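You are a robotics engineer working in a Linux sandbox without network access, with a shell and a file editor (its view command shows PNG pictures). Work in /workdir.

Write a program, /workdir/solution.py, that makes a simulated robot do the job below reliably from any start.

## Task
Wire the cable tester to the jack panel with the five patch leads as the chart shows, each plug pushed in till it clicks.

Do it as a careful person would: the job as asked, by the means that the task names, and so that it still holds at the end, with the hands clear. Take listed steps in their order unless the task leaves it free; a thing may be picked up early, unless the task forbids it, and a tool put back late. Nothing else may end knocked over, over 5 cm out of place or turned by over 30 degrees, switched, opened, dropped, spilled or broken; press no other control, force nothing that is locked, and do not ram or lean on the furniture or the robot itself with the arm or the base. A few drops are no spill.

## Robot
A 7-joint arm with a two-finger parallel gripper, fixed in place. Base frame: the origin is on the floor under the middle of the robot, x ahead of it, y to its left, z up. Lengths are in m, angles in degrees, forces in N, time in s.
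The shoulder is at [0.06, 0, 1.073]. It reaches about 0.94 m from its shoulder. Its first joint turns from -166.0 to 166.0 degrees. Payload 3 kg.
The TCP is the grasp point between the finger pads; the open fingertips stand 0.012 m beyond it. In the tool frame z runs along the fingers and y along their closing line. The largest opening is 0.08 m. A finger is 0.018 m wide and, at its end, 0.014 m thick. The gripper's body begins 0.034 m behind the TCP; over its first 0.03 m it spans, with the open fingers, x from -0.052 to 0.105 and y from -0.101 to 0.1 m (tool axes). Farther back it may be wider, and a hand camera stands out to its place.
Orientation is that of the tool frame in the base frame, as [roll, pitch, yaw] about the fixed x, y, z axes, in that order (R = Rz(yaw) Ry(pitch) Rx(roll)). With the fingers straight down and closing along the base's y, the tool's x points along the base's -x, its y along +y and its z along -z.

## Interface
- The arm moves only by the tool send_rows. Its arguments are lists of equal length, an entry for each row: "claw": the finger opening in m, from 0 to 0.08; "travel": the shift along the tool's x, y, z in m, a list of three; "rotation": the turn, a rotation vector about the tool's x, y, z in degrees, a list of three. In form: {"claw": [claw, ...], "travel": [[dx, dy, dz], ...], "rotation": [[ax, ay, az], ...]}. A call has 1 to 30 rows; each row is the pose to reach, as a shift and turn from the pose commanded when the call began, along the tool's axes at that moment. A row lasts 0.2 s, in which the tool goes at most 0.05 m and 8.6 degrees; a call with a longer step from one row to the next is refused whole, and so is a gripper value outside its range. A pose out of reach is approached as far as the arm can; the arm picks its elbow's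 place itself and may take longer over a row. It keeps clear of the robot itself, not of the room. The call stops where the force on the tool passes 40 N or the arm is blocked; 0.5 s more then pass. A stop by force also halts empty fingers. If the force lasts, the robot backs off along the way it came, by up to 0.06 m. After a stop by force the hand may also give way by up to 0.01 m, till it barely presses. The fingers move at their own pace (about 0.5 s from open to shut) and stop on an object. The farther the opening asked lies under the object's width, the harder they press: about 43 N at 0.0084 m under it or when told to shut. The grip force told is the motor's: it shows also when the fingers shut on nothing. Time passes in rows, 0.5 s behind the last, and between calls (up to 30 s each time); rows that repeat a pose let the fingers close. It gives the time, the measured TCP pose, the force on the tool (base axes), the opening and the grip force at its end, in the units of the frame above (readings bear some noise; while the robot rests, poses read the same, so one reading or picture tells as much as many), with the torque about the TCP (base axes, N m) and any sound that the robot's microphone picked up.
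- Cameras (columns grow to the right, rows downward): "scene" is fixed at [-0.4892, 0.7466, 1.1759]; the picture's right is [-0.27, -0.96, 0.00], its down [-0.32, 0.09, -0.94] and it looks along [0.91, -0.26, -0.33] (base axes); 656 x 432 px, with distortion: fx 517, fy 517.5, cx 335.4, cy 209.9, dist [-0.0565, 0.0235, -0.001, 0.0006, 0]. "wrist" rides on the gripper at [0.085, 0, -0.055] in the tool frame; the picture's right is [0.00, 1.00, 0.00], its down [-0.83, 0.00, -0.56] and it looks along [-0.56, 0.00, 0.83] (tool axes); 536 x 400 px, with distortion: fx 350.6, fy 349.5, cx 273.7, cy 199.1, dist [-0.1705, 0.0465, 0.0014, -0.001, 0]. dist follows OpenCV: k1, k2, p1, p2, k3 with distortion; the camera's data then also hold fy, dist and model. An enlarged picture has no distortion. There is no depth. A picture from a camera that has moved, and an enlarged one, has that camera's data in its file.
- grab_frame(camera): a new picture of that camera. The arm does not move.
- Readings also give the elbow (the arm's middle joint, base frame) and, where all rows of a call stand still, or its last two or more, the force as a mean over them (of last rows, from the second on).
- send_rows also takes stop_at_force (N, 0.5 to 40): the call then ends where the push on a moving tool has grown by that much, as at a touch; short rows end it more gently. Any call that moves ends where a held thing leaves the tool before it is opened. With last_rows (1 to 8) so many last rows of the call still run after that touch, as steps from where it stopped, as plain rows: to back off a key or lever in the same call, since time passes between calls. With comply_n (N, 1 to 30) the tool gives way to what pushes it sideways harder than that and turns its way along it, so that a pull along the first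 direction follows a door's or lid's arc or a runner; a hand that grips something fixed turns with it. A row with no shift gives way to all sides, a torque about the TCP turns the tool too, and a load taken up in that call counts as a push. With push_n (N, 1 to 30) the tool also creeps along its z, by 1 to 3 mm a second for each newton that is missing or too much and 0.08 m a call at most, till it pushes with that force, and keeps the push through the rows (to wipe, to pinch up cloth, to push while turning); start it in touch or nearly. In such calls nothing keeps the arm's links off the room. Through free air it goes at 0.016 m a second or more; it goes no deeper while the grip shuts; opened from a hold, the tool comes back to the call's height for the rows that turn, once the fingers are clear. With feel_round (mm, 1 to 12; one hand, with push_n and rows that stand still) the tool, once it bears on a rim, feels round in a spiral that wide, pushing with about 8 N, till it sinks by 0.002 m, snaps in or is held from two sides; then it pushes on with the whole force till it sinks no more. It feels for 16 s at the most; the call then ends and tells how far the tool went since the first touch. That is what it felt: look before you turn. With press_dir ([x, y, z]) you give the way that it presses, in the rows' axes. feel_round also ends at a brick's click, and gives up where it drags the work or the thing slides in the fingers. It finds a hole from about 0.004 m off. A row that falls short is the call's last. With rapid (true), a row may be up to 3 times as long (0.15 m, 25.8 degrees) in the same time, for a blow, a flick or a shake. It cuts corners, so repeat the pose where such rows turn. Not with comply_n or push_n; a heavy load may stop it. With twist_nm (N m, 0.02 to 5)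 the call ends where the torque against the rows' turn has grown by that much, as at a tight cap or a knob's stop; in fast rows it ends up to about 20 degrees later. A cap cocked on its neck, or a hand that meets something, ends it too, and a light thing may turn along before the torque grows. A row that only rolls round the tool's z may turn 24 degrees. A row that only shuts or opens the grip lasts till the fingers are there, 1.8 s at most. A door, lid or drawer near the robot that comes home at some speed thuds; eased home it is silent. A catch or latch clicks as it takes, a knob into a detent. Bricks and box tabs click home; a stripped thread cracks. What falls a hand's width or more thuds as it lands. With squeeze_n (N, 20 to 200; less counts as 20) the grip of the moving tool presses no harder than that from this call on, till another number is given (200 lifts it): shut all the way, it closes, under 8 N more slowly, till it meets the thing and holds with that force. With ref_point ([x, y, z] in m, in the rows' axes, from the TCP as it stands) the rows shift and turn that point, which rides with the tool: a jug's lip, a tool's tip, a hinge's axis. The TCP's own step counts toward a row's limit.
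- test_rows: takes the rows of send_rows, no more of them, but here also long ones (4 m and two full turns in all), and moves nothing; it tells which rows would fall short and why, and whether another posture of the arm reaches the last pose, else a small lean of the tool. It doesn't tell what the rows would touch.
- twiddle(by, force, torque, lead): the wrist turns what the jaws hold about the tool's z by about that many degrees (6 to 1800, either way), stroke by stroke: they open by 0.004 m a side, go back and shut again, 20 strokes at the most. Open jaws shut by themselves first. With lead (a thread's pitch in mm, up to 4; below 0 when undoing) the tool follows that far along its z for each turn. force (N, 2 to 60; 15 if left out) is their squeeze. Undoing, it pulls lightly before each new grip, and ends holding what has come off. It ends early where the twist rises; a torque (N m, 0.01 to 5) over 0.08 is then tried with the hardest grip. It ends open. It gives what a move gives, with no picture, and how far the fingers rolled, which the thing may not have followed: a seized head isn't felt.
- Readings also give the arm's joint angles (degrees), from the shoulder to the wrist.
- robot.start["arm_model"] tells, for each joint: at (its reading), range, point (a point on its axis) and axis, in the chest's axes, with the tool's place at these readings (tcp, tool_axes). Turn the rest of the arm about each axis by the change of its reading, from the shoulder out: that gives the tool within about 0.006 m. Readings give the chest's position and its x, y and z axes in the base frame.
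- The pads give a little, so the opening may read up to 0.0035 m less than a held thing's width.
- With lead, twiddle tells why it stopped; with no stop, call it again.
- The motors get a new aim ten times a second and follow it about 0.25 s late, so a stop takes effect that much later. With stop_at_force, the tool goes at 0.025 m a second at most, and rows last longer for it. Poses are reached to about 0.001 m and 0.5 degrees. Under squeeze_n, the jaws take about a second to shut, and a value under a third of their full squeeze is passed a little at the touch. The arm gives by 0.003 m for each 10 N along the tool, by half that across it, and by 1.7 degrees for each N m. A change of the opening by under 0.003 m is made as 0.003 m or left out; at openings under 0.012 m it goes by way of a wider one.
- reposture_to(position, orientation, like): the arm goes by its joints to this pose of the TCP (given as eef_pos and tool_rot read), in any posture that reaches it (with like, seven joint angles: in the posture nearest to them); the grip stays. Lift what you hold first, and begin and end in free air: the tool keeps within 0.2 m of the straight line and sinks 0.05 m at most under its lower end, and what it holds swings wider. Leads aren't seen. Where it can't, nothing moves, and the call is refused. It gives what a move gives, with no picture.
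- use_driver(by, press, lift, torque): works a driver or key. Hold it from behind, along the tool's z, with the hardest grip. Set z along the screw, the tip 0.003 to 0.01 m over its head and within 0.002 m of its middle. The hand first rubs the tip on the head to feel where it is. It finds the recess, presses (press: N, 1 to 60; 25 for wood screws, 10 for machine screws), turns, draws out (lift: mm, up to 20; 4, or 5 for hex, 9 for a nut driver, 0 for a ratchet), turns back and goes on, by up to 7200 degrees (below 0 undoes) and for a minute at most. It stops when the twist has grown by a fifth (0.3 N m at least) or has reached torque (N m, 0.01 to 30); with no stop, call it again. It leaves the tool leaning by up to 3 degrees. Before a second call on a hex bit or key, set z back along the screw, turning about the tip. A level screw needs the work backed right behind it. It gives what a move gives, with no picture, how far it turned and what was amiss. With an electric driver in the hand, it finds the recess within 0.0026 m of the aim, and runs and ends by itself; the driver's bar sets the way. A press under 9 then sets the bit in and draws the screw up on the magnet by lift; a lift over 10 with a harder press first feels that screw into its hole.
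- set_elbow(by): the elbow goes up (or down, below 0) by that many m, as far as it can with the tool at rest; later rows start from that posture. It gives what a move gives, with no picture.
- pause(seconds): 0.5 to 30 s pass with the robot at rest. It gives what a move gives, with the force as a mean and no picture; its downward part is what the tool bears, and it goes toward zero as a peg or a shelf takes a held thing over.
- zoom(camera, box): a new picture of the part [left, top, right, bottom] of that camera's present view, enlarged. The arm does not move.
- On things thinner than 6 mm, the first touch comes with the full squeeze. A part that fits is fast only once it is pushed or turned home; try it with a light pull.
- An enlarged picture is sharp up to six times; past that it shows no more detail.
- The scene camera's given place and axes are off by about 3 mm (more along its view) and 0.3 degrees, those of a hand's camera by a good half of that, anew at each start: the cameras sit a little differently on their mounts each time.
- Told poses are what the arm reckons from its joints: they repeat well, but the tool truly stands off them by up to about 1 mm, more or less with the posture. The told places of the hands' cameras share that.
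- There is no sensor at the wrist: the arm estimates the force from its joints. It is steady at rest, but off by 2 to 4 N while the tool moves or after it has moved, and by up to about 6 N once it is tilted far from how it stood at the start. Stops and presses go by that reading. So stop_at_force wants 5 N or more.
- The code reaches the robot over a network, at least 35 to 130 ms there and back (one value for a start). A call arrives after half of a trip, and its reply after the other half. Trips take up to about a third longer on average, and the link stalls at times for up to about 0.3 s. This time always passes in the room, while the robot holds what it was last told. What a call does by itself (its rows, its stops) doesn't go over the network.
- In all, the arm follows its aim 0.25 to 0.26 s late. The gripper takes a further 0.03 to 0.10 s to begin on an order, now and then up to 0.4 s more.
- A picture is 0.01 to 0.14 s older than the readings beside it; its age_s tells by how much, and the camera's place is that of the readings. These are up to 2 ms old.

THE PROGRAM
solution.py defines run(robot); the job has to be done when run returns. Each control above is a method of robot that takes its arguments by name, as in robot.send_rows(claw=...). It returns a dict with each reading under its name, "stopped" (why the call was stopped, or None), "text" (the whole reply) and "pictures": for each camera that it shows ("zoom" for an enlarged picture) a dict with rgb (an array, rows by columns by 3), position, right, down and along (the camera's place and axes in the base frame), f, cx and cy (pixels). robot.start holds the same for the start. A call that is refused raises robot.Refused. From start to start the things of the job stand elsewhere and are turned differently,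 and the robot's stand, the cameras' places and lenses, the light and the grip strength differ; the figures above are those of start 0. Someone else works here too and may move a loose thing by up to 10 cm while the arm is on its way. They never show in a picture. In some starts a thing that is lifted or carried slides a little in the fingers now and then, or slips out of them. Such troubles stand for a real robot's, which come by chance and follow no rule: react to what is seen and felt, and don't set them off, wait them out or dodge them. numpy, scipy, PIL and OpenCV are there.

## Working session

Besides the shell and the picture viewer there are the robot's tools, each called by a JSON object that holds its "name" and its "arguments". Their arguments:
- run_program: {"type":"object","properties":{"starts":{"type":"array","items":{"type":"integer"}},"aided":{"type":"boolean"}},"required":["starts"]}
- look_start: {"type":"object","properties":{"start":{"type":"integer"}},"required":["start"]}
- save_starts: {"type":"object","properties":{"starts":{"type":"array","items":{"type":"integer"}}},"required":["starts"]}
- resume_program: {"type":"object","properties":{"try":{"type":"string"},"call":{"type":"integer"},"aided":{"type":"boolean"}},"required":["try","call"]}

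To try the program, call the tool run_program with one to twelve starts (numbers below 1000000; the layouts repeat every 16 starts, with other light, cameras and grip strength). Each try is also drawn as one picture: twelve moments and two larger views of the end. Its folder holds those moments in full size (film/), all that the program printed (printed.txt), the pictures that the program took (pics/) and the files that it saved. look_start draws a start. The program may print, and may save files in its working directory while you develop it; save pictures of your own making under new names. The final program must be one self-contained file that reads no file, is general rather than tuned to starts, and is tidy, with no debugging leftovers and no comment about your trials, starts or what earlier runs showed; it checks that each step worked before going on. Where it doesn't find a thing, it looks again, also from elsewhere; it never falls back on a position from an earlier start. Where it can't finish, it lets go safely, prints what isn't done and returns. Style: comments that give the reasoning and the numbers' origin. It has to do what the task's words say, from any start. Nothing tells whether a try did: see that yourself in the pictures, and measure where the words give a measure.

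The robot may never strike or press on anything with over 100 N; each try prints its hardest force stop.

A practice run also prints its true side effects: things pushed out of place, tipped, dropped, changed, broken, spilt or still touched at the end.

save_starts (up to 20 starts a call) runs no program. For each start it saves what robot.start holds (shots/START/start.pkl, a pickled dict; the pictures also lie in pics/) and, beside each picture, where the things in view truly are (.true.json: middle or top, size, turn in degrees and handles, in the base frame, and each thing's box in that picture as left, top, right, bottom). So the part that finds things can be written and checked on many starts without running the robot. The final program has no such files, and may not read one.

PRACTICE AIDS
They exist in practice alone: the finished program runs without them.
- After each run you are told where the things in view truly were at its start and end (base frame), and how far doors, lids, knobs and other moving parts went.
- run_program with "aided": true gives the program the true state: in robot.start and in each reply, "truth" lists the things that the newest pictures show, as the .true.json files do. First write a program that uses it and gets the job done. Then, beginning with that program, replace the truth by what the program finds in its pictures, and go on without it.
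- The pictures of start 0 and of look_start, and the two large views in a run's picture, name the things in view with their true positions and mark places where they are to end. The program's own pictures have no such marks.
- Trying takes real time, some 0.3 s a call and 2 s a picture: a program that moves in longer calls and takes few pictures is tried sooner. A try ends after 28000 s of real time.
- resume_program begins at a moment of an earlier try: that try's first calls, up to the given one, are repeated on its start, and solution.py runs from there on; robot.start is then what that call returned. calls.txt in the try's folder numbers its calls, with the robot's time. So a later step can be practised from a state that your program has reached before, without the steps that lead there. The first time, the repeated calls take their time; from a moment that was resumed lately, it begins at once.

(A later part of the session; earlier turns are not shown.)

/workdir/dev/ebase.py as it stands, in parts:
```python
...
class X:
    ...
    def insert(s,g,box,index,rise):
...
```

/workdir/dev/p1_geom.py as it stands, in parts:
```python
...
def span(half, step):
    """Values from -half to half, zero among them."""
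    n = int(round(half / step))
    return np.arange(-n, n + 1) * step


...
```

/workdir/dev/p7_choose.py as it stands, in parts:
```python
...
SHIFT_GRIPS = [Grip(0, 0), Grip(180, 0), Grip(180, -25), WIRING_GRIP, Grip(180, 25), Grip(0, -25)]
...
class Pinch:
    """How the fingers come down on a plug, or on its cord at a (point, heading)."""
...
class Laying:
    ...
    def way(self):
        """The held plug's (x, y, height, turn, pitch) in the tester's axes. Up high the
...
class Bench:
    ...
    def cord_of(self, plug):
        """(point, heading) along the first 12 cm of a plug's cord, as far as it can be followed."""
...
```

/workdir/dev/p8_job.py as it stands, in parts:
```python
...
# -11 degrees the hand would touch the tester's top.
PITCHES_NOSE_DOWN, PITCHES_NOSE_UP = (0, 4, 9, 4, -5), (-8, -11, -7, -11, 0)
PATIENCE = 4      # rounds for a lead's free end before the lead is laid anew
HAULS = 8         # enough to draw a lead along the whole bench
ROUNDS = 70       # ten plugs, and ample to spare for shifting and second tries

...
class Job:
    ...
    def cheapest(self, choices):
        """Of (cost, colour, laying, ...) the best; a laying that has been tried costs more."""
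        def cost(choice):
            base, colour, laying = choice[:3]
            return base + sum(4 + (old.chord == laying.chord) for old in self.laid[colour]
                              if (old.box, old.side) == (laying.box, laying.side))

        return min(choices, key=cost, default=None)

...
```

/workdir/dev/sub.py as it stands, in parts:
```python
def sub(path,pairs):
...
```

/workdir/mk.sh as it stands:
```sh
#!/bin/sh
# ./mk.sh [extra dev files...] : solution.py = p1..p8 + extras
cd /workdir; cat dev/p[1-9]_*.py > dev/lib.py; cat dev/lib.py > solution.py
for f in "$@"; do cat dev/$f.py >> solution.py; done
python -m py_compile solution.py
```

```bash
cd /workdir && cat dev/p7_choose.py
```

```text
# ------------------------------------------------- choosing the next move

# With this grip the hand leans back far enough to clear the box at the jack.
WIRING_GRIP = Grip(0, 25)
# The pads turn a plug straight as they close. At 30 degrees that moves it 3.5 mm
# forward (by the square of the angle), and at 60 it all but slides out.
WIRING_SKEWS = (0, 15, -15, 30, -30)
# A twisted cord holds its plug up on an edge; a hand that is rolled can still
# take it by its sides. Its body then clears the bench by 7 mm, and the lower
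# finger keeps it 3 mm higher on the plug.
ROLLED_GRIP, ROLL = Grip(0, 25, 0.003), 20
# For shifting, an upright hand suits the arm best; near the base a leaning one runs the wrist into its limit.
SHIFT_GRIPS = [Grip(0, 0), Grip(180, 0), Grip(180, -25), WIRING_GRIP, Grip(180, 25), Grip(0, -25)]

# A lead is stiff and keeps the shape of a V. Pushed about on the bench, its
# free plug would slide over the edge, so it is lifted till it hangs and then
# laid down along the boxes.
HANG_HEIGHT = 0.5    # of the held plug; the free one hangs 0.42 m lower
HANG_BEHIND = 0.085  # the free plug hangs so far behind the held one
LAY_TURN = 55.0      # the held plug points so far away from the landing place
LANDING_BACK = 0.075  # the free plug lands so far behind the held one's last place
BEFORE_JACK = -0.05  # that place; the landing is then between the boxes and the bench's edge
LEG = 0.24           # from a plug's middle to the bend of the V
SHIFT_LIFT = 0.06    # takes the fingers over the cords that are wired
HAUL = 0.1           # a buried lead is drawn so far before the next look at it
LONGEST_SPAN = 0.29  # a free plug farther from the jack gets dragged to this


class Pinch:
    """How the fingers come down on a plug, or on its cord at a (point, heading)."""

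    def __init__(self, plug, grip, skew, cord=None, roll=0):
        self.plug, self.grip, self.skew, self.on_cord = plug, grip, skew, cord is not None
        self.point, self.heading = cord or (plug.middle, plug.heading)
        heading, slant, lean = self.heading + skew, np.radians(abs(skew)), np.radians(abs(grip.lean))
        if self.on_cord:
            # A cord is thin, so the fingers' lowest corner goes right down to the bench.
            height = BENCH_Z + 0.013 * np.cos(lean) + 0.009 * np.sin(lean)
            pose = grip.pose(self.point - PADS_AT[0] * level(heading), heading).at_height(height)
            thick = 0.004
        else:
            ahead = 0.0035 * min((skew / 30) ** 2, 1) * level(plug.heading)
            thick = 0.019 if roll else 2 * BODY[1]
            pose = grip.pose(self.point + ahead + (thick / 2 - BODY[1]) * UP, heading, roll=roll)
        self.pose = pose.unwound()
        # The thing's width across the 18 mm of the pads, and some 5 mm of air each side.
        self.claw = (thick + 0.008) / np.cos(slant) + 0.018 * np.tan(slant) + 0.003

    def shift_way(self, shift):
        """Up, across and down."""
        end = self.pose.shifted(shift)
        return self.pose.shifted(SHIFT_LIFT * UP), end.shifted(SHIFT_LIFT * UP), end


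class Laying:
    """A way to lay a lead down. The held plug ends at `end` with `heading` (in the
    tester's axes), before a jack of `box` if one is given; the free one lands
    `chord` m to its left (side 1) or right (side -1)."""

    def __init__(self, end, heading, side, chord, box=None):
        self.end, self.heading, self.side, self.chord, self.box = end, heading, side, chord, box

    def places(self, points):
        """The tester's (x, y) for points given in the axes of the held plug at its end."""
        return self.end + np.asarray(points) @ turned(self.heading)[:2, :2].T

    def way(self):
        """The held plug's (x, y, height, turn, pitch) in the tester's axes. Up high the
        hand is kept upright, where the arm has the most room to move."""
        turn, upright = -LAY_TURN * self.side, -WIRING_GRIP.lean
        x, y = (-LANDING_BACK, self.side * self.chord) + HANG_BEHIND * level(turn)[:2]
        way = np.array([(x, y, HANG_HEIGHT, turn, upright),
                        (x, y, 0.42, turn, upright),
                        (-0.03, 0.45 * y, 0.28, turn, upright),
                        (-0.02, 0, 0.16, 0.6 * turn, -15),
                        (0, 0, 0.09, 0, 0)])
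        way[:, :2] = self.places(way[:, :2])
        way[:, 3] += self.heading
        return way

    def landing(self):
        """Where the free plug may come to lie: within some 3 cm of its aim."""
        spans = np.arange(min(self.chord, LONGEST_SPAN) - 0.03, self.chord + 0.03, 0.01)
        return self.places(grid([-0.09, -0.06, -0.03], self.side * spans))

    def shape(self):
        """Points along the V as it comes to lie."""
        bend = (-0.03 - np.sqrt(LEG ** 2 - self.chord ** 2 / 4), self.side * self.chord / 2)
        return self.places(np.vstack([along((0, 0), bend, 8),
                                      along((-0.06, self.side * self.chord), bend, 8)]))


class Bench:
    """What the latest pictures show, and which moves that allows."""

    def __init__(self, tester, panel, chart):
        self.tester, self.panel, self.chart = tester, panel, chart
        self.boxes = (tester, panel)
        self.box_blocks = tester.blocks() + panel.blocks()
        # The chart stands somewhere behind the boxes; the hand keeps out of there.
        self.chart_block = (tester.origin, tester.axes, (0.12, -0.42, -0.05), (0.5, 0.18, 0.24))
        self.seated = {}  # (colour, box) -> the side on which that plug's partner was laid
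        self.failed = []  # the poses of pinches that came to nothing
        self.sights, self.plan, self.plugs = [], None, []

    def jack(self, colour, box):
        return box.jack(self.chart[colour][box is self.panel])

    def jack_y(self, colour, box):
        return self.tester.local(self.jack(colour, box))[1]

    def ends_in(self, colour):
        return [box for box in self.boxes if (colour, box) in self.seated]

    def loose(self, colour):
        return [plug for plug in self.plugs if plug.colour == colour]

    def holding(self, x, y, height, turn, pitch=0.0):
        """The hand's pose that has the held plug at a place in the tester's axes."""
        return WIRING_GRIP.pose(self.tester.point(x, y, height - JACK_HEIGHT),
                                self.tester.heading + turn, pitch).unwound()

    # Reading the pictures.

    def sight(self, view, pose, claw):
        hulls = [origin + block(low - 0.002, high + 0.002, 0.05) @ axes.T
                 for origin, axes, low, high in self.box_blocks]
        return Sight(view, hulls + np.split(pose.position + finger_points(claw) @ pose.axes.T, 2))

    def may_hold_plug(self, place):
        x, y, _ = self.tester.local(place)
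        behind_boxes = x > 0.1 and -0.42 < y < 0.16
        return self.plan.inside(place) > -0.012 and x < 0.28 and not behind_boxes

    def in_jack(self, plug, sight):
        """Whether a plug that seems to lie on the bench is really one up in a jack."""
        pixel = sight.view.project(plug.middle)
        there = sight.view.at_height(pixel, self.tester.origin[2])
        return any(np.linalg.norm(self.seat(*end) - there) < 0.015 for end in self.seated)

    def seat(self, colour, box):
        """The middle of a plug that is home: its body touches the bezel."""
        return self.jack(colour, box) - BODY[0] * box.axes[:, 0]

    def shown_in(self, colour, box, sight, most_bare):
        """Whether a picture shows the plug's colour where its body should be.
        Other leads may cross it, so only the bare bench or box speak against it."""
        points = self.seat(colour, box) + grid(np.arange(-0.014, 0.009, 0.002), span(0.004, 0.002),
                                               [0.004]) @ box.axes.T
        shown = sight.labels_at(points, True)
        return alike(shown, colour).mean() > 0.35 and np.isin(shown, (UNSEEN, MAT, OTHER)).mean() < most_bare

    def take_in(self, sights):
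        self.sights, self.plan = sights, Plan(self.tester, sights)
        found = distinct([plug for sight in sights for plug in sight.plugs(self.may_hold_plug)
                          if not self.in_jack(plug, sight)])
        due = {colour: 2 - len(self.ends_in(colour)) for colour in NAMES}
        # The count of the loose plugs settles what their brightness leaves open.
        pale = [plug for plug in found if plug.colour >= WHITE][:due[WHITE] + due[GREY]]
        whites = np.clip(sum(p.colour == WHITE for p in pale), len(pale) - due[GREY], due[WHITE])
        for k, plug in enumerate(sorted(pale, key=lambda p: -p.shine)):
            plug.colour = WHITE if k < whites else GREY
        self.plugs = pale + [plug for colour in (RED, YELLOW, BLUE)
                             for plug in [p for p in found if p.colour == colour][:due[colour]]]

    def across_jacks(self, colour):
        """Whether a loose lead hangs across the jacks. Pale ones do not stand out from the bezels."""
        count = 0
        for box in self.boxes if colour < WHITE and not self.ends_in(colour) else ():
            points = box.origin + grid([0.0], span(box.offsets[0] + 0.012, 0.002),
                                       span(0.014, 0.002)) @ box.axes.T
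            sight = min(self.sights,
                        key=lambda s: np.linalg.norm(s.view.project(box.origin) - s.view.centre))
            # The face and the bezels mirror the leads, but dimmer than the mat.
            paint = sight.view.sample(sight.view.colour, sight.view.project(points))
            bright = paint.max(1) > 0.8 * sight.mat_level
            count += (bright & (sight.labels_at(points, True) == colour)).sum()
        return count > 15

    # Where the hand can go.

    def room(self, colour):
        return self.plan.room(colour, [plug.middle + 0.02 * plug.axes[:, 0] for plug in self.loose(colour)])

    def hand_fits(self, pose, claw, margin=0.0):
        # A plug in a jack counts by its core, as the hand may pass it closer than a box.
        plugs = [(self.jack(colour, box), box.axes, (-0.034, -0.003, -JACK_HEIGHT), (0, 0.003, -0.002))
                 for colour, box in self.seated]
        return (pose.reach_left > margin and
                room_for(pose, claw, self.box_blocks + [self.chart_block] + plugs) > 0.006 + margin)

    def fingers_fit(self, pinch):
        """Whether nothing but the pinched thing lies under and between the fingers."""
        pose = pinch.pose
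        tip = (pose.position + 0.0125 * pose.axes[:, 2]) * (1, 1, 0) + BENCH_Z * UP
        points = tip + grid(span(0.012, 0.002), span(pinch.claw / 2 + 0.016, 0.002),
                            [0.0]) @ turned(pose.heading).T
        x, y, _ = ((points - pinch.point) @ turned(pinch.heading)).T
        # Seen from aside, a plug's top shows up to 7 mm beyond its foot.
        beside = np.abs(y) > (0.007 if pinch.on_cord else np.where(x > BOOT_END, 0.014, 0.009))
        # Closer in, another lead is known by its colour. Pinched along, it would hang on a finger.
        shown = self.plan.at(self.plan.leads, points)
        foreign = (np.abs(y) > 0.005) & (x < 0.002) & ~alike(shown, pinch.plug.colour)
        return (shown[beside | foreign] > 0).sum() < 3

    def fits(self, pinch):
        return (not any(pinch.pose.near(pose, 0.012, 18) for pose in self.failed)
                and self.fingers_fit(pinch) and self.hand_fits(pinch.pose, pinch.claw))

    def wiring_pinch(self, plug):
        """The straightest pinch with which this plug can go into a jack, or None."""
        return next(filter(self.fits, (Pinch(plug, WIRING_GRIP, s) for s in WIRING_SKEWS)), None)

    def cord_of(self, plug):
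        """(point, heading) along the first 12 cm of a plug's cord, as far as it can be followed."""
        point, heading = plug.middle + BOOT_END * level(plug.heading), plug.heading
        turns = span(40, 2.5)
        for _ in range(10):
            fan = np.array([point - 0.012 * level(heading + turn) for turn in turns])
            runs, count = ndimage.label(alike(self.plan.at(self.plan.leads, fan), plug.colour))
            if count == 0:
                return
            # Where cords meet, this one is the one that goes on straightest.
            heading += min((turns[runs == k + 1].mean() for k in range(count)), key=abs)
            point = point - 0.012 * level(heading)
            yield point, heading

    def free_place(self, plug, room, gap=0.03):
        """Whether a plug could lie there and be taken for wiring."""
        length = plug.middle + np.outer(span(0.02, 0.01), level(plug.heading))
        return (self.plan.inside(plug.middle) > 0.03 and self.plan.at(room, length).min() >= gap
                and all(np.linalg.norm(plug.middle - self.jack(plug.colour, box)) < LONGEST_SPAN + 0.02
                        for box in self.ends_in(plug.colour))
                and any(self.hand_fits(p.pose, p.claw, 0.009)
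                        for p in (Pinch(plug, WIRING_GRIP, s) for s in WIRING_SKEWS)))

    def good_shifts(self, plug):
        """Shifts to places where a plug could be taken for wiring, the shortest first."""
        shifts, gap = grid(span(0.16, 0.01), span(0.16, 0.02), [0.0]) @ self.tester.axes.T, 0.03
        if self.across_jacks(plug.colour):
            # A lead that leans on a box topples, plugs and all, unless it is drawn straight out.
            shifts, gap = np.outer(np.arange(0.02, 0.12, 0.01), level(plug.heading)), 0.0
        room = self.room(plug.colour)
        others = [p.middle for p in self.plugs if np.linalg.norm(p.middle - plug.middle) > 0.012]
        return (s for s in sorted(shifts, key=np.linalg.norm) if np.linalg.norm(s) > 0.015
                and all(np.linalg.norm(plug.middle + s - other) > 0.05 for other in others)
                and self.free_place(plug.shifted(s), room, gap))

    def can_shift(self, pinch, shift):
        up, over, down = pinch.shift_way(shift)
        return self.hand_fits(up.toward(over, 0.5), pinch.claw) and self.hand_fits(down, pinch.claw)

    def shifting(self, plug):
        """For a plug that lies badly: any pinch, and the shortest shift to a good place."""
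        shifts = list(itertools.islice(self.good_shifts(plug), 6))
        # The straighter the pinch and the nearer to the plug, the surer the plug follows.
        ways = sorted(itertools.product(enumerate([None, *self.cord_of(plug)]), span(60, 15)),
                      key=lambda way: abs(way[1]) + 35 * np.sqrt(way[0][0]))
        pinches = (Pinch(plug, grip, skew, cord) for (_, cord), skew in ways for grip in SHIFT_GRIPS)
        return next(((pinch, shift) for pinch in filter(self.fits, pinches) for shift in shifts
                     if self.can_shift(pinch, shift)), (None, None))

    def approach(self, plug):
        """(pinch, shift): no shift if the plug can be wired at once, no pinch if it cannot be had."""
        pinch = self.wiring_pinch(plug)
        return (pinch, None) if pinch else self.shifting(plug)

    def hauling(self, colour):
        """For a lead of which no plug can be had: (pinch, shift) to draw it along the
        boxes by its cord, toward the nearer end of the bench if there is room."""
        stretches = [(point, heading, self.tester.local(point))
                     for point, heading in self.plan.stretches(colour)]
        if not stretches:
            return None, None
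        outward = 1 if np.mean([place[1] for _, _, place in stretches]) > np.mean(self.plan.ends) else -1
        for side in (outward, -outward):
            # Taken by the part that goes ahead, the rest of the lead trails behind it.
            for point, heading, (x, _, _) in sorted(stretches, key=lambda s: -side * s[2][1]):
                shift = self.tester.axes @ (np.clip(x, -0.13, -0.08) - x, side * HAUL, 0)
                if self.plan.inside(point + shift) < 0.04 or np.linalg.norm(shift) > 2 * HAUL:
                    continue
                for skew, grip in itertools.product(WIRING_SKEWS, SHIFT_GRIPS):
                    pinch = Pinch(Plug(colour, point, heading), grip, skew, (point, heading))
                    if self.fits(pinch) and self.can_shift(pinch, shift):
                        return pinch, shift
        return None, None

    # Which lead to begin, and how. Costs only rank the choices: a small
    # inconvenience counts about 1, a likely second try 4 or 5, a blocked way 12.

    def on_mat(self, places):
        """Points on the bench for places (x, y) in the tester's axes."""
        return self.tester.origin + places @ self.tester.axes[:, :2].T + (BODY[2] - JACK_HEIGHT) * UP

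    def crowding(self, room, places):
        """From 0 where no other lead is within 4 cm of the places, to 1 right on them."""
        return np.clip(1 - self.plan.at(room, self.on_mat(places)) / 0.04, 0, 1).mean()

    def can_lay(self, laying):
        poses = [self.holding(*place) for place in laying.way()]
        return (poses[0].reach_left > 0.05 and all(pose.reach_left > 0 for pose in poses)
                and abs(poses[0].heading - poses[-1].heading) < 180
                and self.plan.inside(self.on_mat(laying.landing())).min() > 0.02)

    def layings(self, colour, side):
        """(cost, laying) for each way to lay a lead to a jack, its free plug on this side."""
        room = self.room(colour)
        for box, chord in itertools.product(self.boxes, (0.22, 0.25, 0.28, 0.31, 0.34)):
            laying = Laying((BEFORE_JACK, self.jack_y(colour, box)), 0, side, chord, box)
            if self.can_lay(laying):
                # Laid away from the other box, the lead has to be turned over later.
                turned_over = (side > 0) != (box is self.panel)
                crowding = self.crowding(room, laying.landing())
                yield 12 * crowding + turned_over + 15 * abs(chord - 0.28), laying

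    def parkings(self, colour, side):
        """(cost, laying) for the best ways to lay a lead beside the boxes, all of it on the mat."""
        room = self.room(colour)
        others = np.array([p.middle for p in self.plugs if p.colour != colour]).reshape(-1, 1, 3)
        ends = grid(np.arange(-0.12, 0.01, 0.03), np.arange(-0.66, 0.43, 0.03))
        # The boxes and all that lies behind them; a plug there could not be seen.
        taken = (self.tester.origin, self.tester.axes, (0.0, -0.39, -0.1), (0.5, 0.125, 0.1))
        for chord in (0.14, 0.18):
            choices = []
            for end, heading in itertools.product(ends, range(135, 226, 15)):
                laying = Laying(end, heading, side, chord)
                shape = self.on_mat(laying.shape())
                # A lead may stray by several centimetres, and one that gets over the edge is lost.
                to_edge, to_boxes = self.plan.inside(shape).min(), gap_to(shape, *taken)
                if min(to_edge, to_boxes) > 0.035:
                    covered = (np.linalg.norm(others - shape, axis=2).min(1) < 0.04).sum()
                    crowding = (4 * self.crowding(room, laying.landing())
                                + 2 * self.crowding(room, laying.shape()))
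                    safety = 100 * (min(to_edge, 0.13) + min(to_boxes, 0.05))
                    choices.append((covered + crowding - safety, laying))
            for cost, laying in sorted(choices, key=lambda choice: choice[0]):
                plug = Plug(colour, self.on_mat(laying.end), self.tester.heading + laying.heading)
                if self.can_lay(laying) and self.free_place(plug, room):
                    yield cost, laying
                    break

    def before_boxes(self, plug):
        x, y, _ = self.tester.local(plug.middle)
        return x < 0 and self.tester.local(self.panel.jack(-1))[1] < y < self.tester.offsets[0]

    def burial(self, colour):
        """How many other loose plugs this lead would cover once it is wired. Those
        up to 7 cm beside it count in part, as the hand needs room there too."""
        left, right = (self.jack_y(colour, box) for box in self.boxes)
        places = (self.tester.local(p.middle) for p in self.plugs if p.colour != colour)
        return sum(np.clip(1 + min(y - right, left - y) / 0.07, 0, 1) for x, y, _ in places if x < 0)

    def openings(self):
        """(cost, plug, laying) for each way to begin a lead."""
        for plug in self.plugs:
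            pinch, shift = self.approach(plug)
            if pinch is None:
                continue
            cost = abs(pinch.skew) / 60 if shift is None else 2 + 35 * np.linalg.norm(shift)
            cost += 5 * self.burial(plug.colour)
            cost += 4 * sum(np.linalg.norm(pose.position - plug.middle) < 0.025 for pose in self.failed)
            if self.across_jacks(plug.colour):
                # It would be in the others' way. Drawn by the plug that is nearer to
                # the panel, it stays leaning on the box and does not slip off its end.
                inner = min(self.loose(plug.colour),
                            key=lambda p: np.linalg.norm(p.middle - self.panel.origin))
                cost -= 12 + 8 * (plug is inner)
            # The V lies down without a twist when the free plug keeps to its side.
            sides = [np.sign((other.middle - plug.middle) @ plug.axes[:, 1])
                     for other in self.loose(plug.colour) if other is not plug]
            for side in sides or (-1, 1):
                for more, laying in self.layings(plug.colour, side):
                    yield cost + more + 2 * (not sides), plug, laying
```

```bash
cd /workdir && cat > /tmp/e1.py <<'EOF'
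import sys; sys.path.insert(0,'dev')
from sub import sub
sub('dev/p8_job.py',[
('''"""Of (cost, colour, laying, ...) the best; a laying that has been tried costs more."""''',
 '''"""Of (cost, colour, laying, ...) the best; a laying that has been tried counts as blocked."""'''),
("sum(4 + (old.chord == laying.chord)","sum(12 + (old.chord == laying.chord)"),
("(0, 4, 9, 4, -5), (-8, -11, -7, -11, 0)","(0, 4, 9, 4, -5), (-7, -7, -11, -4, 0)"),
("ROUNDS = 70       # ten","ROUNDS = 100      # ten"),
])
sub('dev/p7_choose.py',[
('''        ways = sorted(itertools.product(enumerate([None, *self.cord_of(plug)]), span(60, 15)),
                      key=lambda way: abs(way[1]) + 35 * np.sqrt(way[0][0]))
        pinches = (Pinch(plug, grip, skew, cord) for (_, cord), skew in ways for grip in SHIFT_GRIPS)
''','''        ways = sorted(itertools.product(enumerate([None, *self.cord_of(plug)]), span(60, 15), SHIFT_GRIPS),
                      key=lambda way: 35 * np.sqrt(way[0][0]) + abs(way[1]) + 0.8 * abs(way[2].lean))
        pinches = (Pinch(plug, grip, skew, cord) for (_, cord), skew, grip in ways)
'''),
])
EOF
python /tmp/e1.py && ./mk.sh dbg && cat dev/p2_arm.py && cat dev/dbg.py && cat dev/sumr.py
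```

```text
# ----------------------------------------------------------------- the arm

SHOULDER = np.array([0.06, 0.0, 1.073])
CAMERA_PLACE = np.array([0.085, 0.0, -0.055])  # tool axes, from the robot's data
CAMERA_SLANT = 34.3                            # degrees between its view and the fingers
OPEN = 0.08
TRAVEL_Z = 0.93  # TCP height at which the hand, leaning or not, clears both boxes
# From the arm's model: the wrist's centre lies 0.207 m behind the TCP and gets
# 0.79 m from the shoulder. The twist is the last joint's range, less a margin.
WRIST_BACK, WRIST_REACH = 0.207, 0.79
TWIST_RANGE = (-112.0, 205.0)


class Trouble(Exception):
    """A step did not work out; the message says which."""


class Caught(Trouble):
    """The force limit has stopped the arm; going on would only tug or push again."""


class Pose:
    """A pose of the hand. Its heading is never wrapped, so it also tells the
    way round that the wrist has to turn."""

    def __init__(self, position, heading, tilt=0.0, roll=0.0):
        self.position = np.array(position, float)
        self.heading, self.tilt, self.roll = float(heading), float(tilt), float(roll)

    @property
    def axes(self):
        return tool_axes(self.heading, self.tilt, self.roll)

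    @property
    def twist(self):
        """The heading against the arm's own; the last joint follows this."""
        return self.heading - heading_of(self.position - SHOULDER)

    @property
    def reach_left(self):
        """How much farther the arm could stretch; none where the wrist cannot turn so."""
        if not TWIST_RANGE[0] < self.twist < TWIST_RANGE[1]:
            return -np.inf
        return WRIST_REACH - np.linalg.norm(self.position - WRIST_BACK * self.axes[:, 2] - SHOULDER)

    def unwound(self):
        """The same pose with the heading that lies best in the wrist's range."""
        off = self.twist - np.mean(TWIST_RANGE)
        return Pose(self.position, self.heading + wrap(off) - off, self.tilt, self.roll)

    def pulled_in(self, nearest, farthest):
        """The pose moved, if need be, to between these distances from the robot's axis."""
        out = (self.position - SHOULDER) * (1, 1, 0)
        return self.shifted(unit(out) * np.clip(np.linalg.norm(out), nearest, farthest) - out)

    def shifted(self, by):
        return Pose(self.position + by, self.heading, self.tilt, self.roll)

    def at_height(self, z):
        return self.shifted((z - self.position[2]) * UP)

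    def near(self, other, distance, angle):
        off = Rotation.from_matrix(self.axes.T @ other.axes).magnitude()
        return np.linalg.norm(other.position - self.position) < distance and np.degrees(off) < angle

    def toward(self, other, share):
        mix = lambda a, b: a + share * (b - a)
        return Pose(mix(self.position, other.position), mix(self.heading, other.heading),
                    mix(self.tilt, other.tilt), mix(self.roll, other.roll))


def steps_between(a, b, step, turn):
    """Poses from a (left out) to b, at most `step` m and `turn` degrees apart."""
    angle = abs(b.heading - a.heading) + abs(b.tilt - a.tilt) + abs(b.roll - a.roll)
    n = int(np.ceil(max(np.linalg.norm(b.position - a.position) / step, angle / turn, 1e-6)))
    return [a.toward(b, (k + 1) / n) for k in range(n)]


def round_the_base(a, b):
    """Way points from a to b on an arc round the robot, which a chord might graze."""
    polar = lambda p: np.array([np.hypot(*(p - SHOULDER)[:2]), heading_of(p - SHOULDER)])
    first, last = polar(a.position), polar(b.position)
    n = int(abs(last[1] - first[1]) // 15) + 1
    way = [a.toward(b, (k + 1) / n) for k in range(n)]
    for pose, (radius, bearing) in zip(way, along(first, last, n + 1)[1:]):
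        pose.position[:2] = (SHOULDER + radius * level(bearing))[:2]
    return way


def camera_pose(target, heading, distance, tilt=0.0):
    """The pose from which the hand's camera looks straight at `target`."""
    axes = tool_axes(heading, tilt)
    slant = np.radians(CAMERA_SLANT)
    seen = CAMERA_PLACE + distance * np.array([-np.sin(slant), 0.0, np.cos(slant)])
    return Pose(target - axes @ seen, heading, tilt).unwound()


def bearing_of(point):
    return heading_of(point - SHOULDER)


def heard(reply):
    return re.findall(r"\w+", " ".join(re.findall(r"heard: (.*)", reply.get("text", ""))))


class Arm:
    """The robot's controls, in terms of poses in the base frame."""

    def __init__(self, robot):
        self.robot = robot
        self.pose = None
        self.camera_shift = np.zeros(3)  # tool axes
        self.tugged = False  # something may have pulled at a plug in its jack
        self.take(robot.start)
        self.claw = min(self.width, OPEN)

    def call(self, control, **arguments):
        """Use a control. A plug that leaves its jack pops, and any reply may tell of it."""
        reply = control(**arguments)
        self.tugged |= "pop" in heard(reply)
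        return reply

    def take(self, reply):
        """Keep the readings of a reply."""
        self.reply = reply
        self.axes = Rotation.from_euler("xyz", reply["tool_rot"], degrees=True).as_matrix()
        self.width = float(reply["width"])
        position = np.array(reply["eef_pos"], float)
        heading, roll, dip = Rotation.from_matrix(
            self.axes @ np.diag([-1.0, 1.0, -1.0])).as_euler("ZXY", degrees=True)
        # The last joint says how many turns the heading holds.
        rough = heading_of(position - SHOULDER) - reply["joint angles"][6]
        self.pose = Pose(position, rough + wrap(heading - rough), -dip, roll)

    def check_force(self):
        if "passed its limit" in (self.reply["stopped"] or ""):
            self.tugged = True
            raise Caught("the hand has caught on something")

    def rows(self, poses):
        travel = [(self.axes.T @ (p.position - self.pose.position)).tolist() for p in poses]
        rotation = [Rotation.from_matrix(self.axes.T @ p.axes).as_rotvec(degrees=True).tolist()
                    for p in poses]
        return {"claw": [self.claw] * len(poses), "travel": travel, "rotation": rotation}

    def send(self, poses, **options):
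        self.take(self.call(self.robot.send_rows, **self.rows(poses), **options))

    def move(self, *way, step=0.04, turn=8.0, **options):
        """Go through the poses of `way`. False if the arm was stopped or fell short."""
        poses = []
        for a, b in zip((self.pose,) + way, way):
            poses += steps_between(a, b, step, turn)
        while poses:
            # A rotation vector ends at half a turn, so a call stays well under that.
            n = sum(1 for _ in itertools.takewhile(
                lambda p: abs(p.heading - self.pose.heading) < 150, poses[:28]))
            part, poses = poses[:n], poses[n:]
            part = steps_between(self.pose, part[0], 0.048, 8.4) + part[1:]
            self.send(part, **options)
            self.check_force()
            if self.reply["stopped"] or not self.pose.near(part[-1], 0.006, 3.0):
                return False
        return True

    def can_reach(self, *way):
        poses = []
        for a, b in zip((self.pose,) + way, way):
            poses += steps_between(a, b, 1.0, 80.0)
        return "every row is in reach" in self.call(self.robot.test_rows, **self.rows(poses))["text"]

    def rise(self, z):
        """Go up to at least this height. A hand that leans toward the robot may
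        run the arm into a joint's limit; it then straightens up on the way."""
        above = self.pose.at_height(max(self.pose.position[2], z))
        if not (self.pose.near(above, 0.003, 1.0) or self.move(above)):
            self.move(Pose(above.position, above.heading))

    def travel(self, pose):
        """Go round the robot to a pose high over the bench."""
        if not self.move(*round_the_base(self.pose, pose)):
            self.reposture(pose)

    def unwind(self):
        """Where the wrist or the shoulder is almost straight, the arm winds up its
        third and fifth joints; left so, it would soon run into a joint's limit."""
        joints, here = self.reply["joint angles"], self.pose
        if max(abs(joints[2]), abs(joints[4])) > 25 and not self.reposture(here):
            # Half a metre out the upper arm stands upright, and the joints can undo each
            # other on the spot. The rise takes a lead that hangs from the hand over the boxes.
            above = here.shifted(0.06 * UP)
            self.move(above, above.pulled_in(0.5, 0.56), step=0.02)
            self.reposture(self.pose)
            self.move(above, here, step=0.02)

    def reposture(self, pose):
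        """Go to a pose by the joints, with the arm in one plane and the elbow up."""
        try:
            self.take(self.call(
                self.robot.reposture_to, position=pose.position.tolist(),
                orientation=Rotation.from_matrix(pose.axes).as_euler("xyz", degrees=True).tolist(),
                like=[bearing_of(pose.position), 0, 0, 130, 0, 50, -pose.twist]))
        except self.robot.Refused:
            return False
        self.check_force()
        return True

    def push(self, direction, force, spiral):
        """Creep ahead and feel for a hole; True if something clicked."""
        self.send([self.pose] * 3, push_n=force, feel_round=spiral,
                  press_dir=(self.axes.T @ direction).tolist())
        return "snap" in heard(self.reply)

    def settle(self, pose, within=0.0005):
        """Take out the millimetre by which a move misses its pose."""
        for _ in range(2):
            if not self.pose.near(pose, within, 0.4):
                self.move(pose)

    def set_claw(self, claw):
        self.claw = min(claw, OPEN)
        self.send([self.pose] * 3)

    def look(self):
        picture = self.call(self.robot.grab_frame, camera="wrist")["pictures"]["wrist"]
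        return View(picture, self.axes @ self.camera_shift)

    def calibrate(self):
        """Find how the camera sits on its mount, from the fingers in its picture.

        Each black pad meets its grey finger in two straight edges that show
        against any background (their places were measured in pictures).
        """
        edges = []
        for side in (-1, 1):
            back, top = side * (self.width / 2 + 0.00944), side * (self.width / 2 + 0.008)
            edges += [((0.0087, back, -0.0026), (0.0087, back, 0.0094), (0, side, 0)),
                      ((0.0047, top, -0.0046), (-0.0063, top, -0.0046), (0, side, 0))]
        outline, view = Outline(edges, 0.0005), self.look()
        offsets = grid(*[span(0.006, 0.00075)] * 3)
        scores = edge_scores(view, outline, self.pose.position + offsets @ self.axes.T,
                             self.axes, 2.0)
        offset, met = fit_outline(view, outline,
                                  lambda q: (self.pose.position + self.axes @ q, self.axes),
                                  offsets[scores.argmax()], [0.003] * 3, (4, 2, 2))
        if met.mean() < 0.85:
            return False
        self.camera_shift -= offset
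        return True


# ================= practice add-on (not part of the final program)
import pickle, time
T0=time.process_time()
DBG=dict(n=0,truth=[],t0=time.time())
def _J(a): return str(np.round(a.reply['joint angles']).astype(int).tolist()).replace(' ','')
def _mm(B,p): return np.round(B.tester.local(np.array(p))*1000).astype(int).tolist()
def _keep(tag,job,v):
    DBG['n']+=1;arm=job.arm;B=job.bench
    pickle.dump(dict(rgb=v.rgb,position=v.origin,right=v.axes[0],down=v.axes[1],along=v.axes[2],f=v.focal[0],fy=v.focal[1],cx=v.centre[0],cy=v.centre[1],dist=v.dist,tcp=arm.pose.position,axes=arm.axes,width=arm.width,truth=DBG['truth'],
        T=B and (B.tester.origin,B.tester.heading),P=B and (B.panel.origin,B.panel.heading),seated=B and {(c,b.name):s for (c,b),s in B.seated.items()}),open(f"{DBG['n']:03d}_{tag}.pkl",'wb'))
def _look(self):
    r=self.call(self.robot.grab_frame,camera='wrist');DBG['truth']=r.get('truth',[])
    v=View(r['pictures']['wrist'],self.axes@self.camera_shift);_keep('L',DBG['job'],v);return v
Arm.look=_look
def _true(colour,near):
    ts=[t for t in DBG['truth'] if t['name']==NAMES[colour]+' patch plug']
    return min(ts,key=lambda t:np.linalg.norm(t['centre']-near),default=None)
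def _wrap(cls,name,before=None,after=None):
    f=getattr(cls,name)
    def g(self,*a,**k):
        if before: before(self,*a)
        r=f(self,*a,**k)
        if after: after(self,r,*a)
        return r
    setattr(cls,name,g)
def _log(*a):
    open('log.txt','a').write(f"[{DBG['job'].arm.reply['t']:.0f}s #{DBG['n']} c{DBG['calls']}] "+' '.join(str(x) for x in a)+'\n')
DBG['calls']=0
class _Spy:
    def __init__(s,r): s.r=r
    def __getattr__(s,n):
        v=getattr(s.r,n)
        if n in ('start','Refused'): return v
        def g(**k):
            DBG['calls']+=1
            try: r=v(**k)
            except s.r.Refused as e: _log('REFUSED',n,e);raise
            if 'joint angles' in r: open('joints.txt','a').write(f"{DBG['calls']} {n} {np.round(r['joint angles']).astype(int).tolist()} {r['eef_pos']} {r['wrist_force']}\n")
            if n=='pause' and 'truth' in s.r.start: DBG['calls']+=1;s.r.grab_frame(camera='scene')
            if n=='reposture_to': DBG['rep']=DBG.get('rep',0)+1
            if r.get('stopped') and n!='test_rows':
                key=__import__('re').sub(r'[0-9.]+','#',r['stopped'])
                DBG.setdefault('why',collections.Counter())[key[:90]]+=1
                if not ('stop_at_force' in k or 'push_n' in k) or 'passed' in key or 'block' in key or DBG['why'][key[:90]]==1: _log('STOPPED',n,[x for x in k if x not in ('claw','travel','rotation')],r['stopped'][:130],r['wrist_force'],r['eef_pos'])
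            if 'heard' in r['text'] and 'snap' not in r['text']: _log('HEARD',[l for l in r['text'].split('\n') if 'heard' in l])
            return r
        return g
_init=Job.__init__
def _i(self,robot): DBG['job']=self;_init(self,_Spy(robot))
Job.__init__=_i
def _sv(j,r):
    B=j.bench;_log('survey',len(B.sights),'seated',''.join(NAMES[c][0]+b.name[0].upper()+' ' for c,b in B.seated),'|',' '.join(f"{NAMES[p.colour][0]}{_mm(B,p.middle)[:2]}h{wrap(p.heading-B.tester.heading):.0f}" for p in sorted(B.plugs,key=lambda p:p.colour)).replace(', ',','))
_wrap(Job,'survey',after=_sv)
def _lc(j,r,plug,h):
    if r is None: return _log(' close',NAMES[plug.colour],'NONE')
    t=_true(plug.colour,plug.middle)
    _log(' close',NAMES[plug.colour],'sc',round(r.score,2),'moved',np.round((r.middle-plug.middle)@plug.axes*1000,1)[:2],*(['err',np.round((r.middle-t['centre'])@r.axes*1000+(1,0,0),1),round(wrap(r.heading-t['yaw']-90)),'size',t['size'],'tilt',t['tilt'],t['foot_top_z']] if t else []))
_wrap(Job,'look_closely',after=_lc)
_wrap(Job,'take',before=lambda j,p:_log(' take',NAMES[p.plug.colour],p.grip.facing,p.grip.lean,'skew',p.skew,'cord'*p.on_cord,'twist',round(p.pose.twist),*(['roll',p.pose.roll] if p.pose.roll else [])),after=lambda j,r,p:_log('  w',j.arm.width,'F',j.arm.reply['grasp_force'],'dz',round((j.arm.pose.position[2]-p.pose.position[2])*1000,1),_J(j.arm)))
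_wrap(Job,'lay',before=lambda j,l:_log(' lay',l.box.name if l.box else 'K',l.side,l.chord,*([] if l.box else [np.round(l.end*1000),l.heading])))
_wrap(Job,'set_down',before=lambda j,p:_log(' set down',_mm(j.bench,p.position)))
_wrap(Job,'haul',before=lambda j,p:_log(' HAUL',NAMES[p.plug.colour]))
_wrap(Job,'press_home',before=lambda j:_log(' PRESS HOME'))
_wrap(Job,'unhook',before=lambda j:_log(' UNHOOK'))
_wrap(Job,'unplug',before=lambda j,c,b:_log(' UNPLUG',NAMES[c],b.name))
def _pre(arm,d,f,s):
    if DBG["job"].held is None: DBG["p0"]=arm.pose.position;return
    j=DBG['job']
    if 'truth' in j.robot.start:
        arm.look();want=arm.pose.position-(turned(heading_of(d),arm.pose.tilt-25)@WIRING_GRIP.place)
        t=_true(j.held.plug.colour,want)
        if t: _log('  in hand',np.round((t['centre']-want)@turned(heading_of(d))*1000-(1,0,0),1),'tilt',t['tilt'],'yaw',round(wrap(t['yaw']+90-heading_of(d))),'w',arm.width)
    DBG['p0']=arm.pose.position
def _post(arm,r,d,f,s):
    _log('  push',f,s,r,np.round((arm.pose.position-DBG['p0'])@turned(heading_of(d))*1000,1),_J(arm),'' if r else str(arm.reply['stopped'])[18:70])
_wrap(Arm,'push',_pre,_post)
def _mv(arm,r,*way):
    if not r and not arm.reply['stopped']: _log('  short',np.round((way[-1].position-arm.pose.position)*1000),round(way[-1].heading-arm.pose.heading),_J(arm))
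_wrap(Arm,'move',after=_mv)
_print=print
def print(*a): _log('PRINT',*a);_print(*a)
_run=run
def run(robot):
    try: _run(robot)
    finally: _log('end; real',round(time.time()-DBG['t0']),'cpu',round(time.process_time()-T0),'repostures',DBG.get('rep'),dict(DBG.get('why',{})))
# sumr.py RUN : one block per start with the notable events
import sys,glob,re
for d in sorted(glob.glob(f'/workdir/runs/{sys.argv[1]}_start*'),key=lambda d:int(d.split('start')[1])):
    n=int(d.split('start')[1]);L=open(d+'/log.txt').read().split('\n')
    cnt=lambda k:sum(k in l for l in L)
    print(f"== {n} (L{n%16}) rounds {cnt('survey')} shifts {cnt('set down')} unplug {cnt('UNPLUG')} pushF {sum('push' in l and 'False' in l for l in L)} roll {cnt(' roll ')} short {cnt(' short ')} refused {cnt('REFUSED')}",L[-2][:40])
    for l in L:
        if ('PRINT' in l and 'All five' not in l) or ('passed' in l and 'end;' not in l) or 'UNHOOK' in l or 'HAUL' in l or 'PRESS' in l or ('block' in l and 'end;' not in l) or ('HEARD' in l and 'pop' not in l): print('   ',l[:150])
```

```bash
cd /workdir && cp solution.py old/sol_072.py && rm -rf old/dev_ctx13 && mkdir -p old/dev_ctx13 && cp dev/p*.py old/dev_ctx13/
```

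```text
(no output)
```

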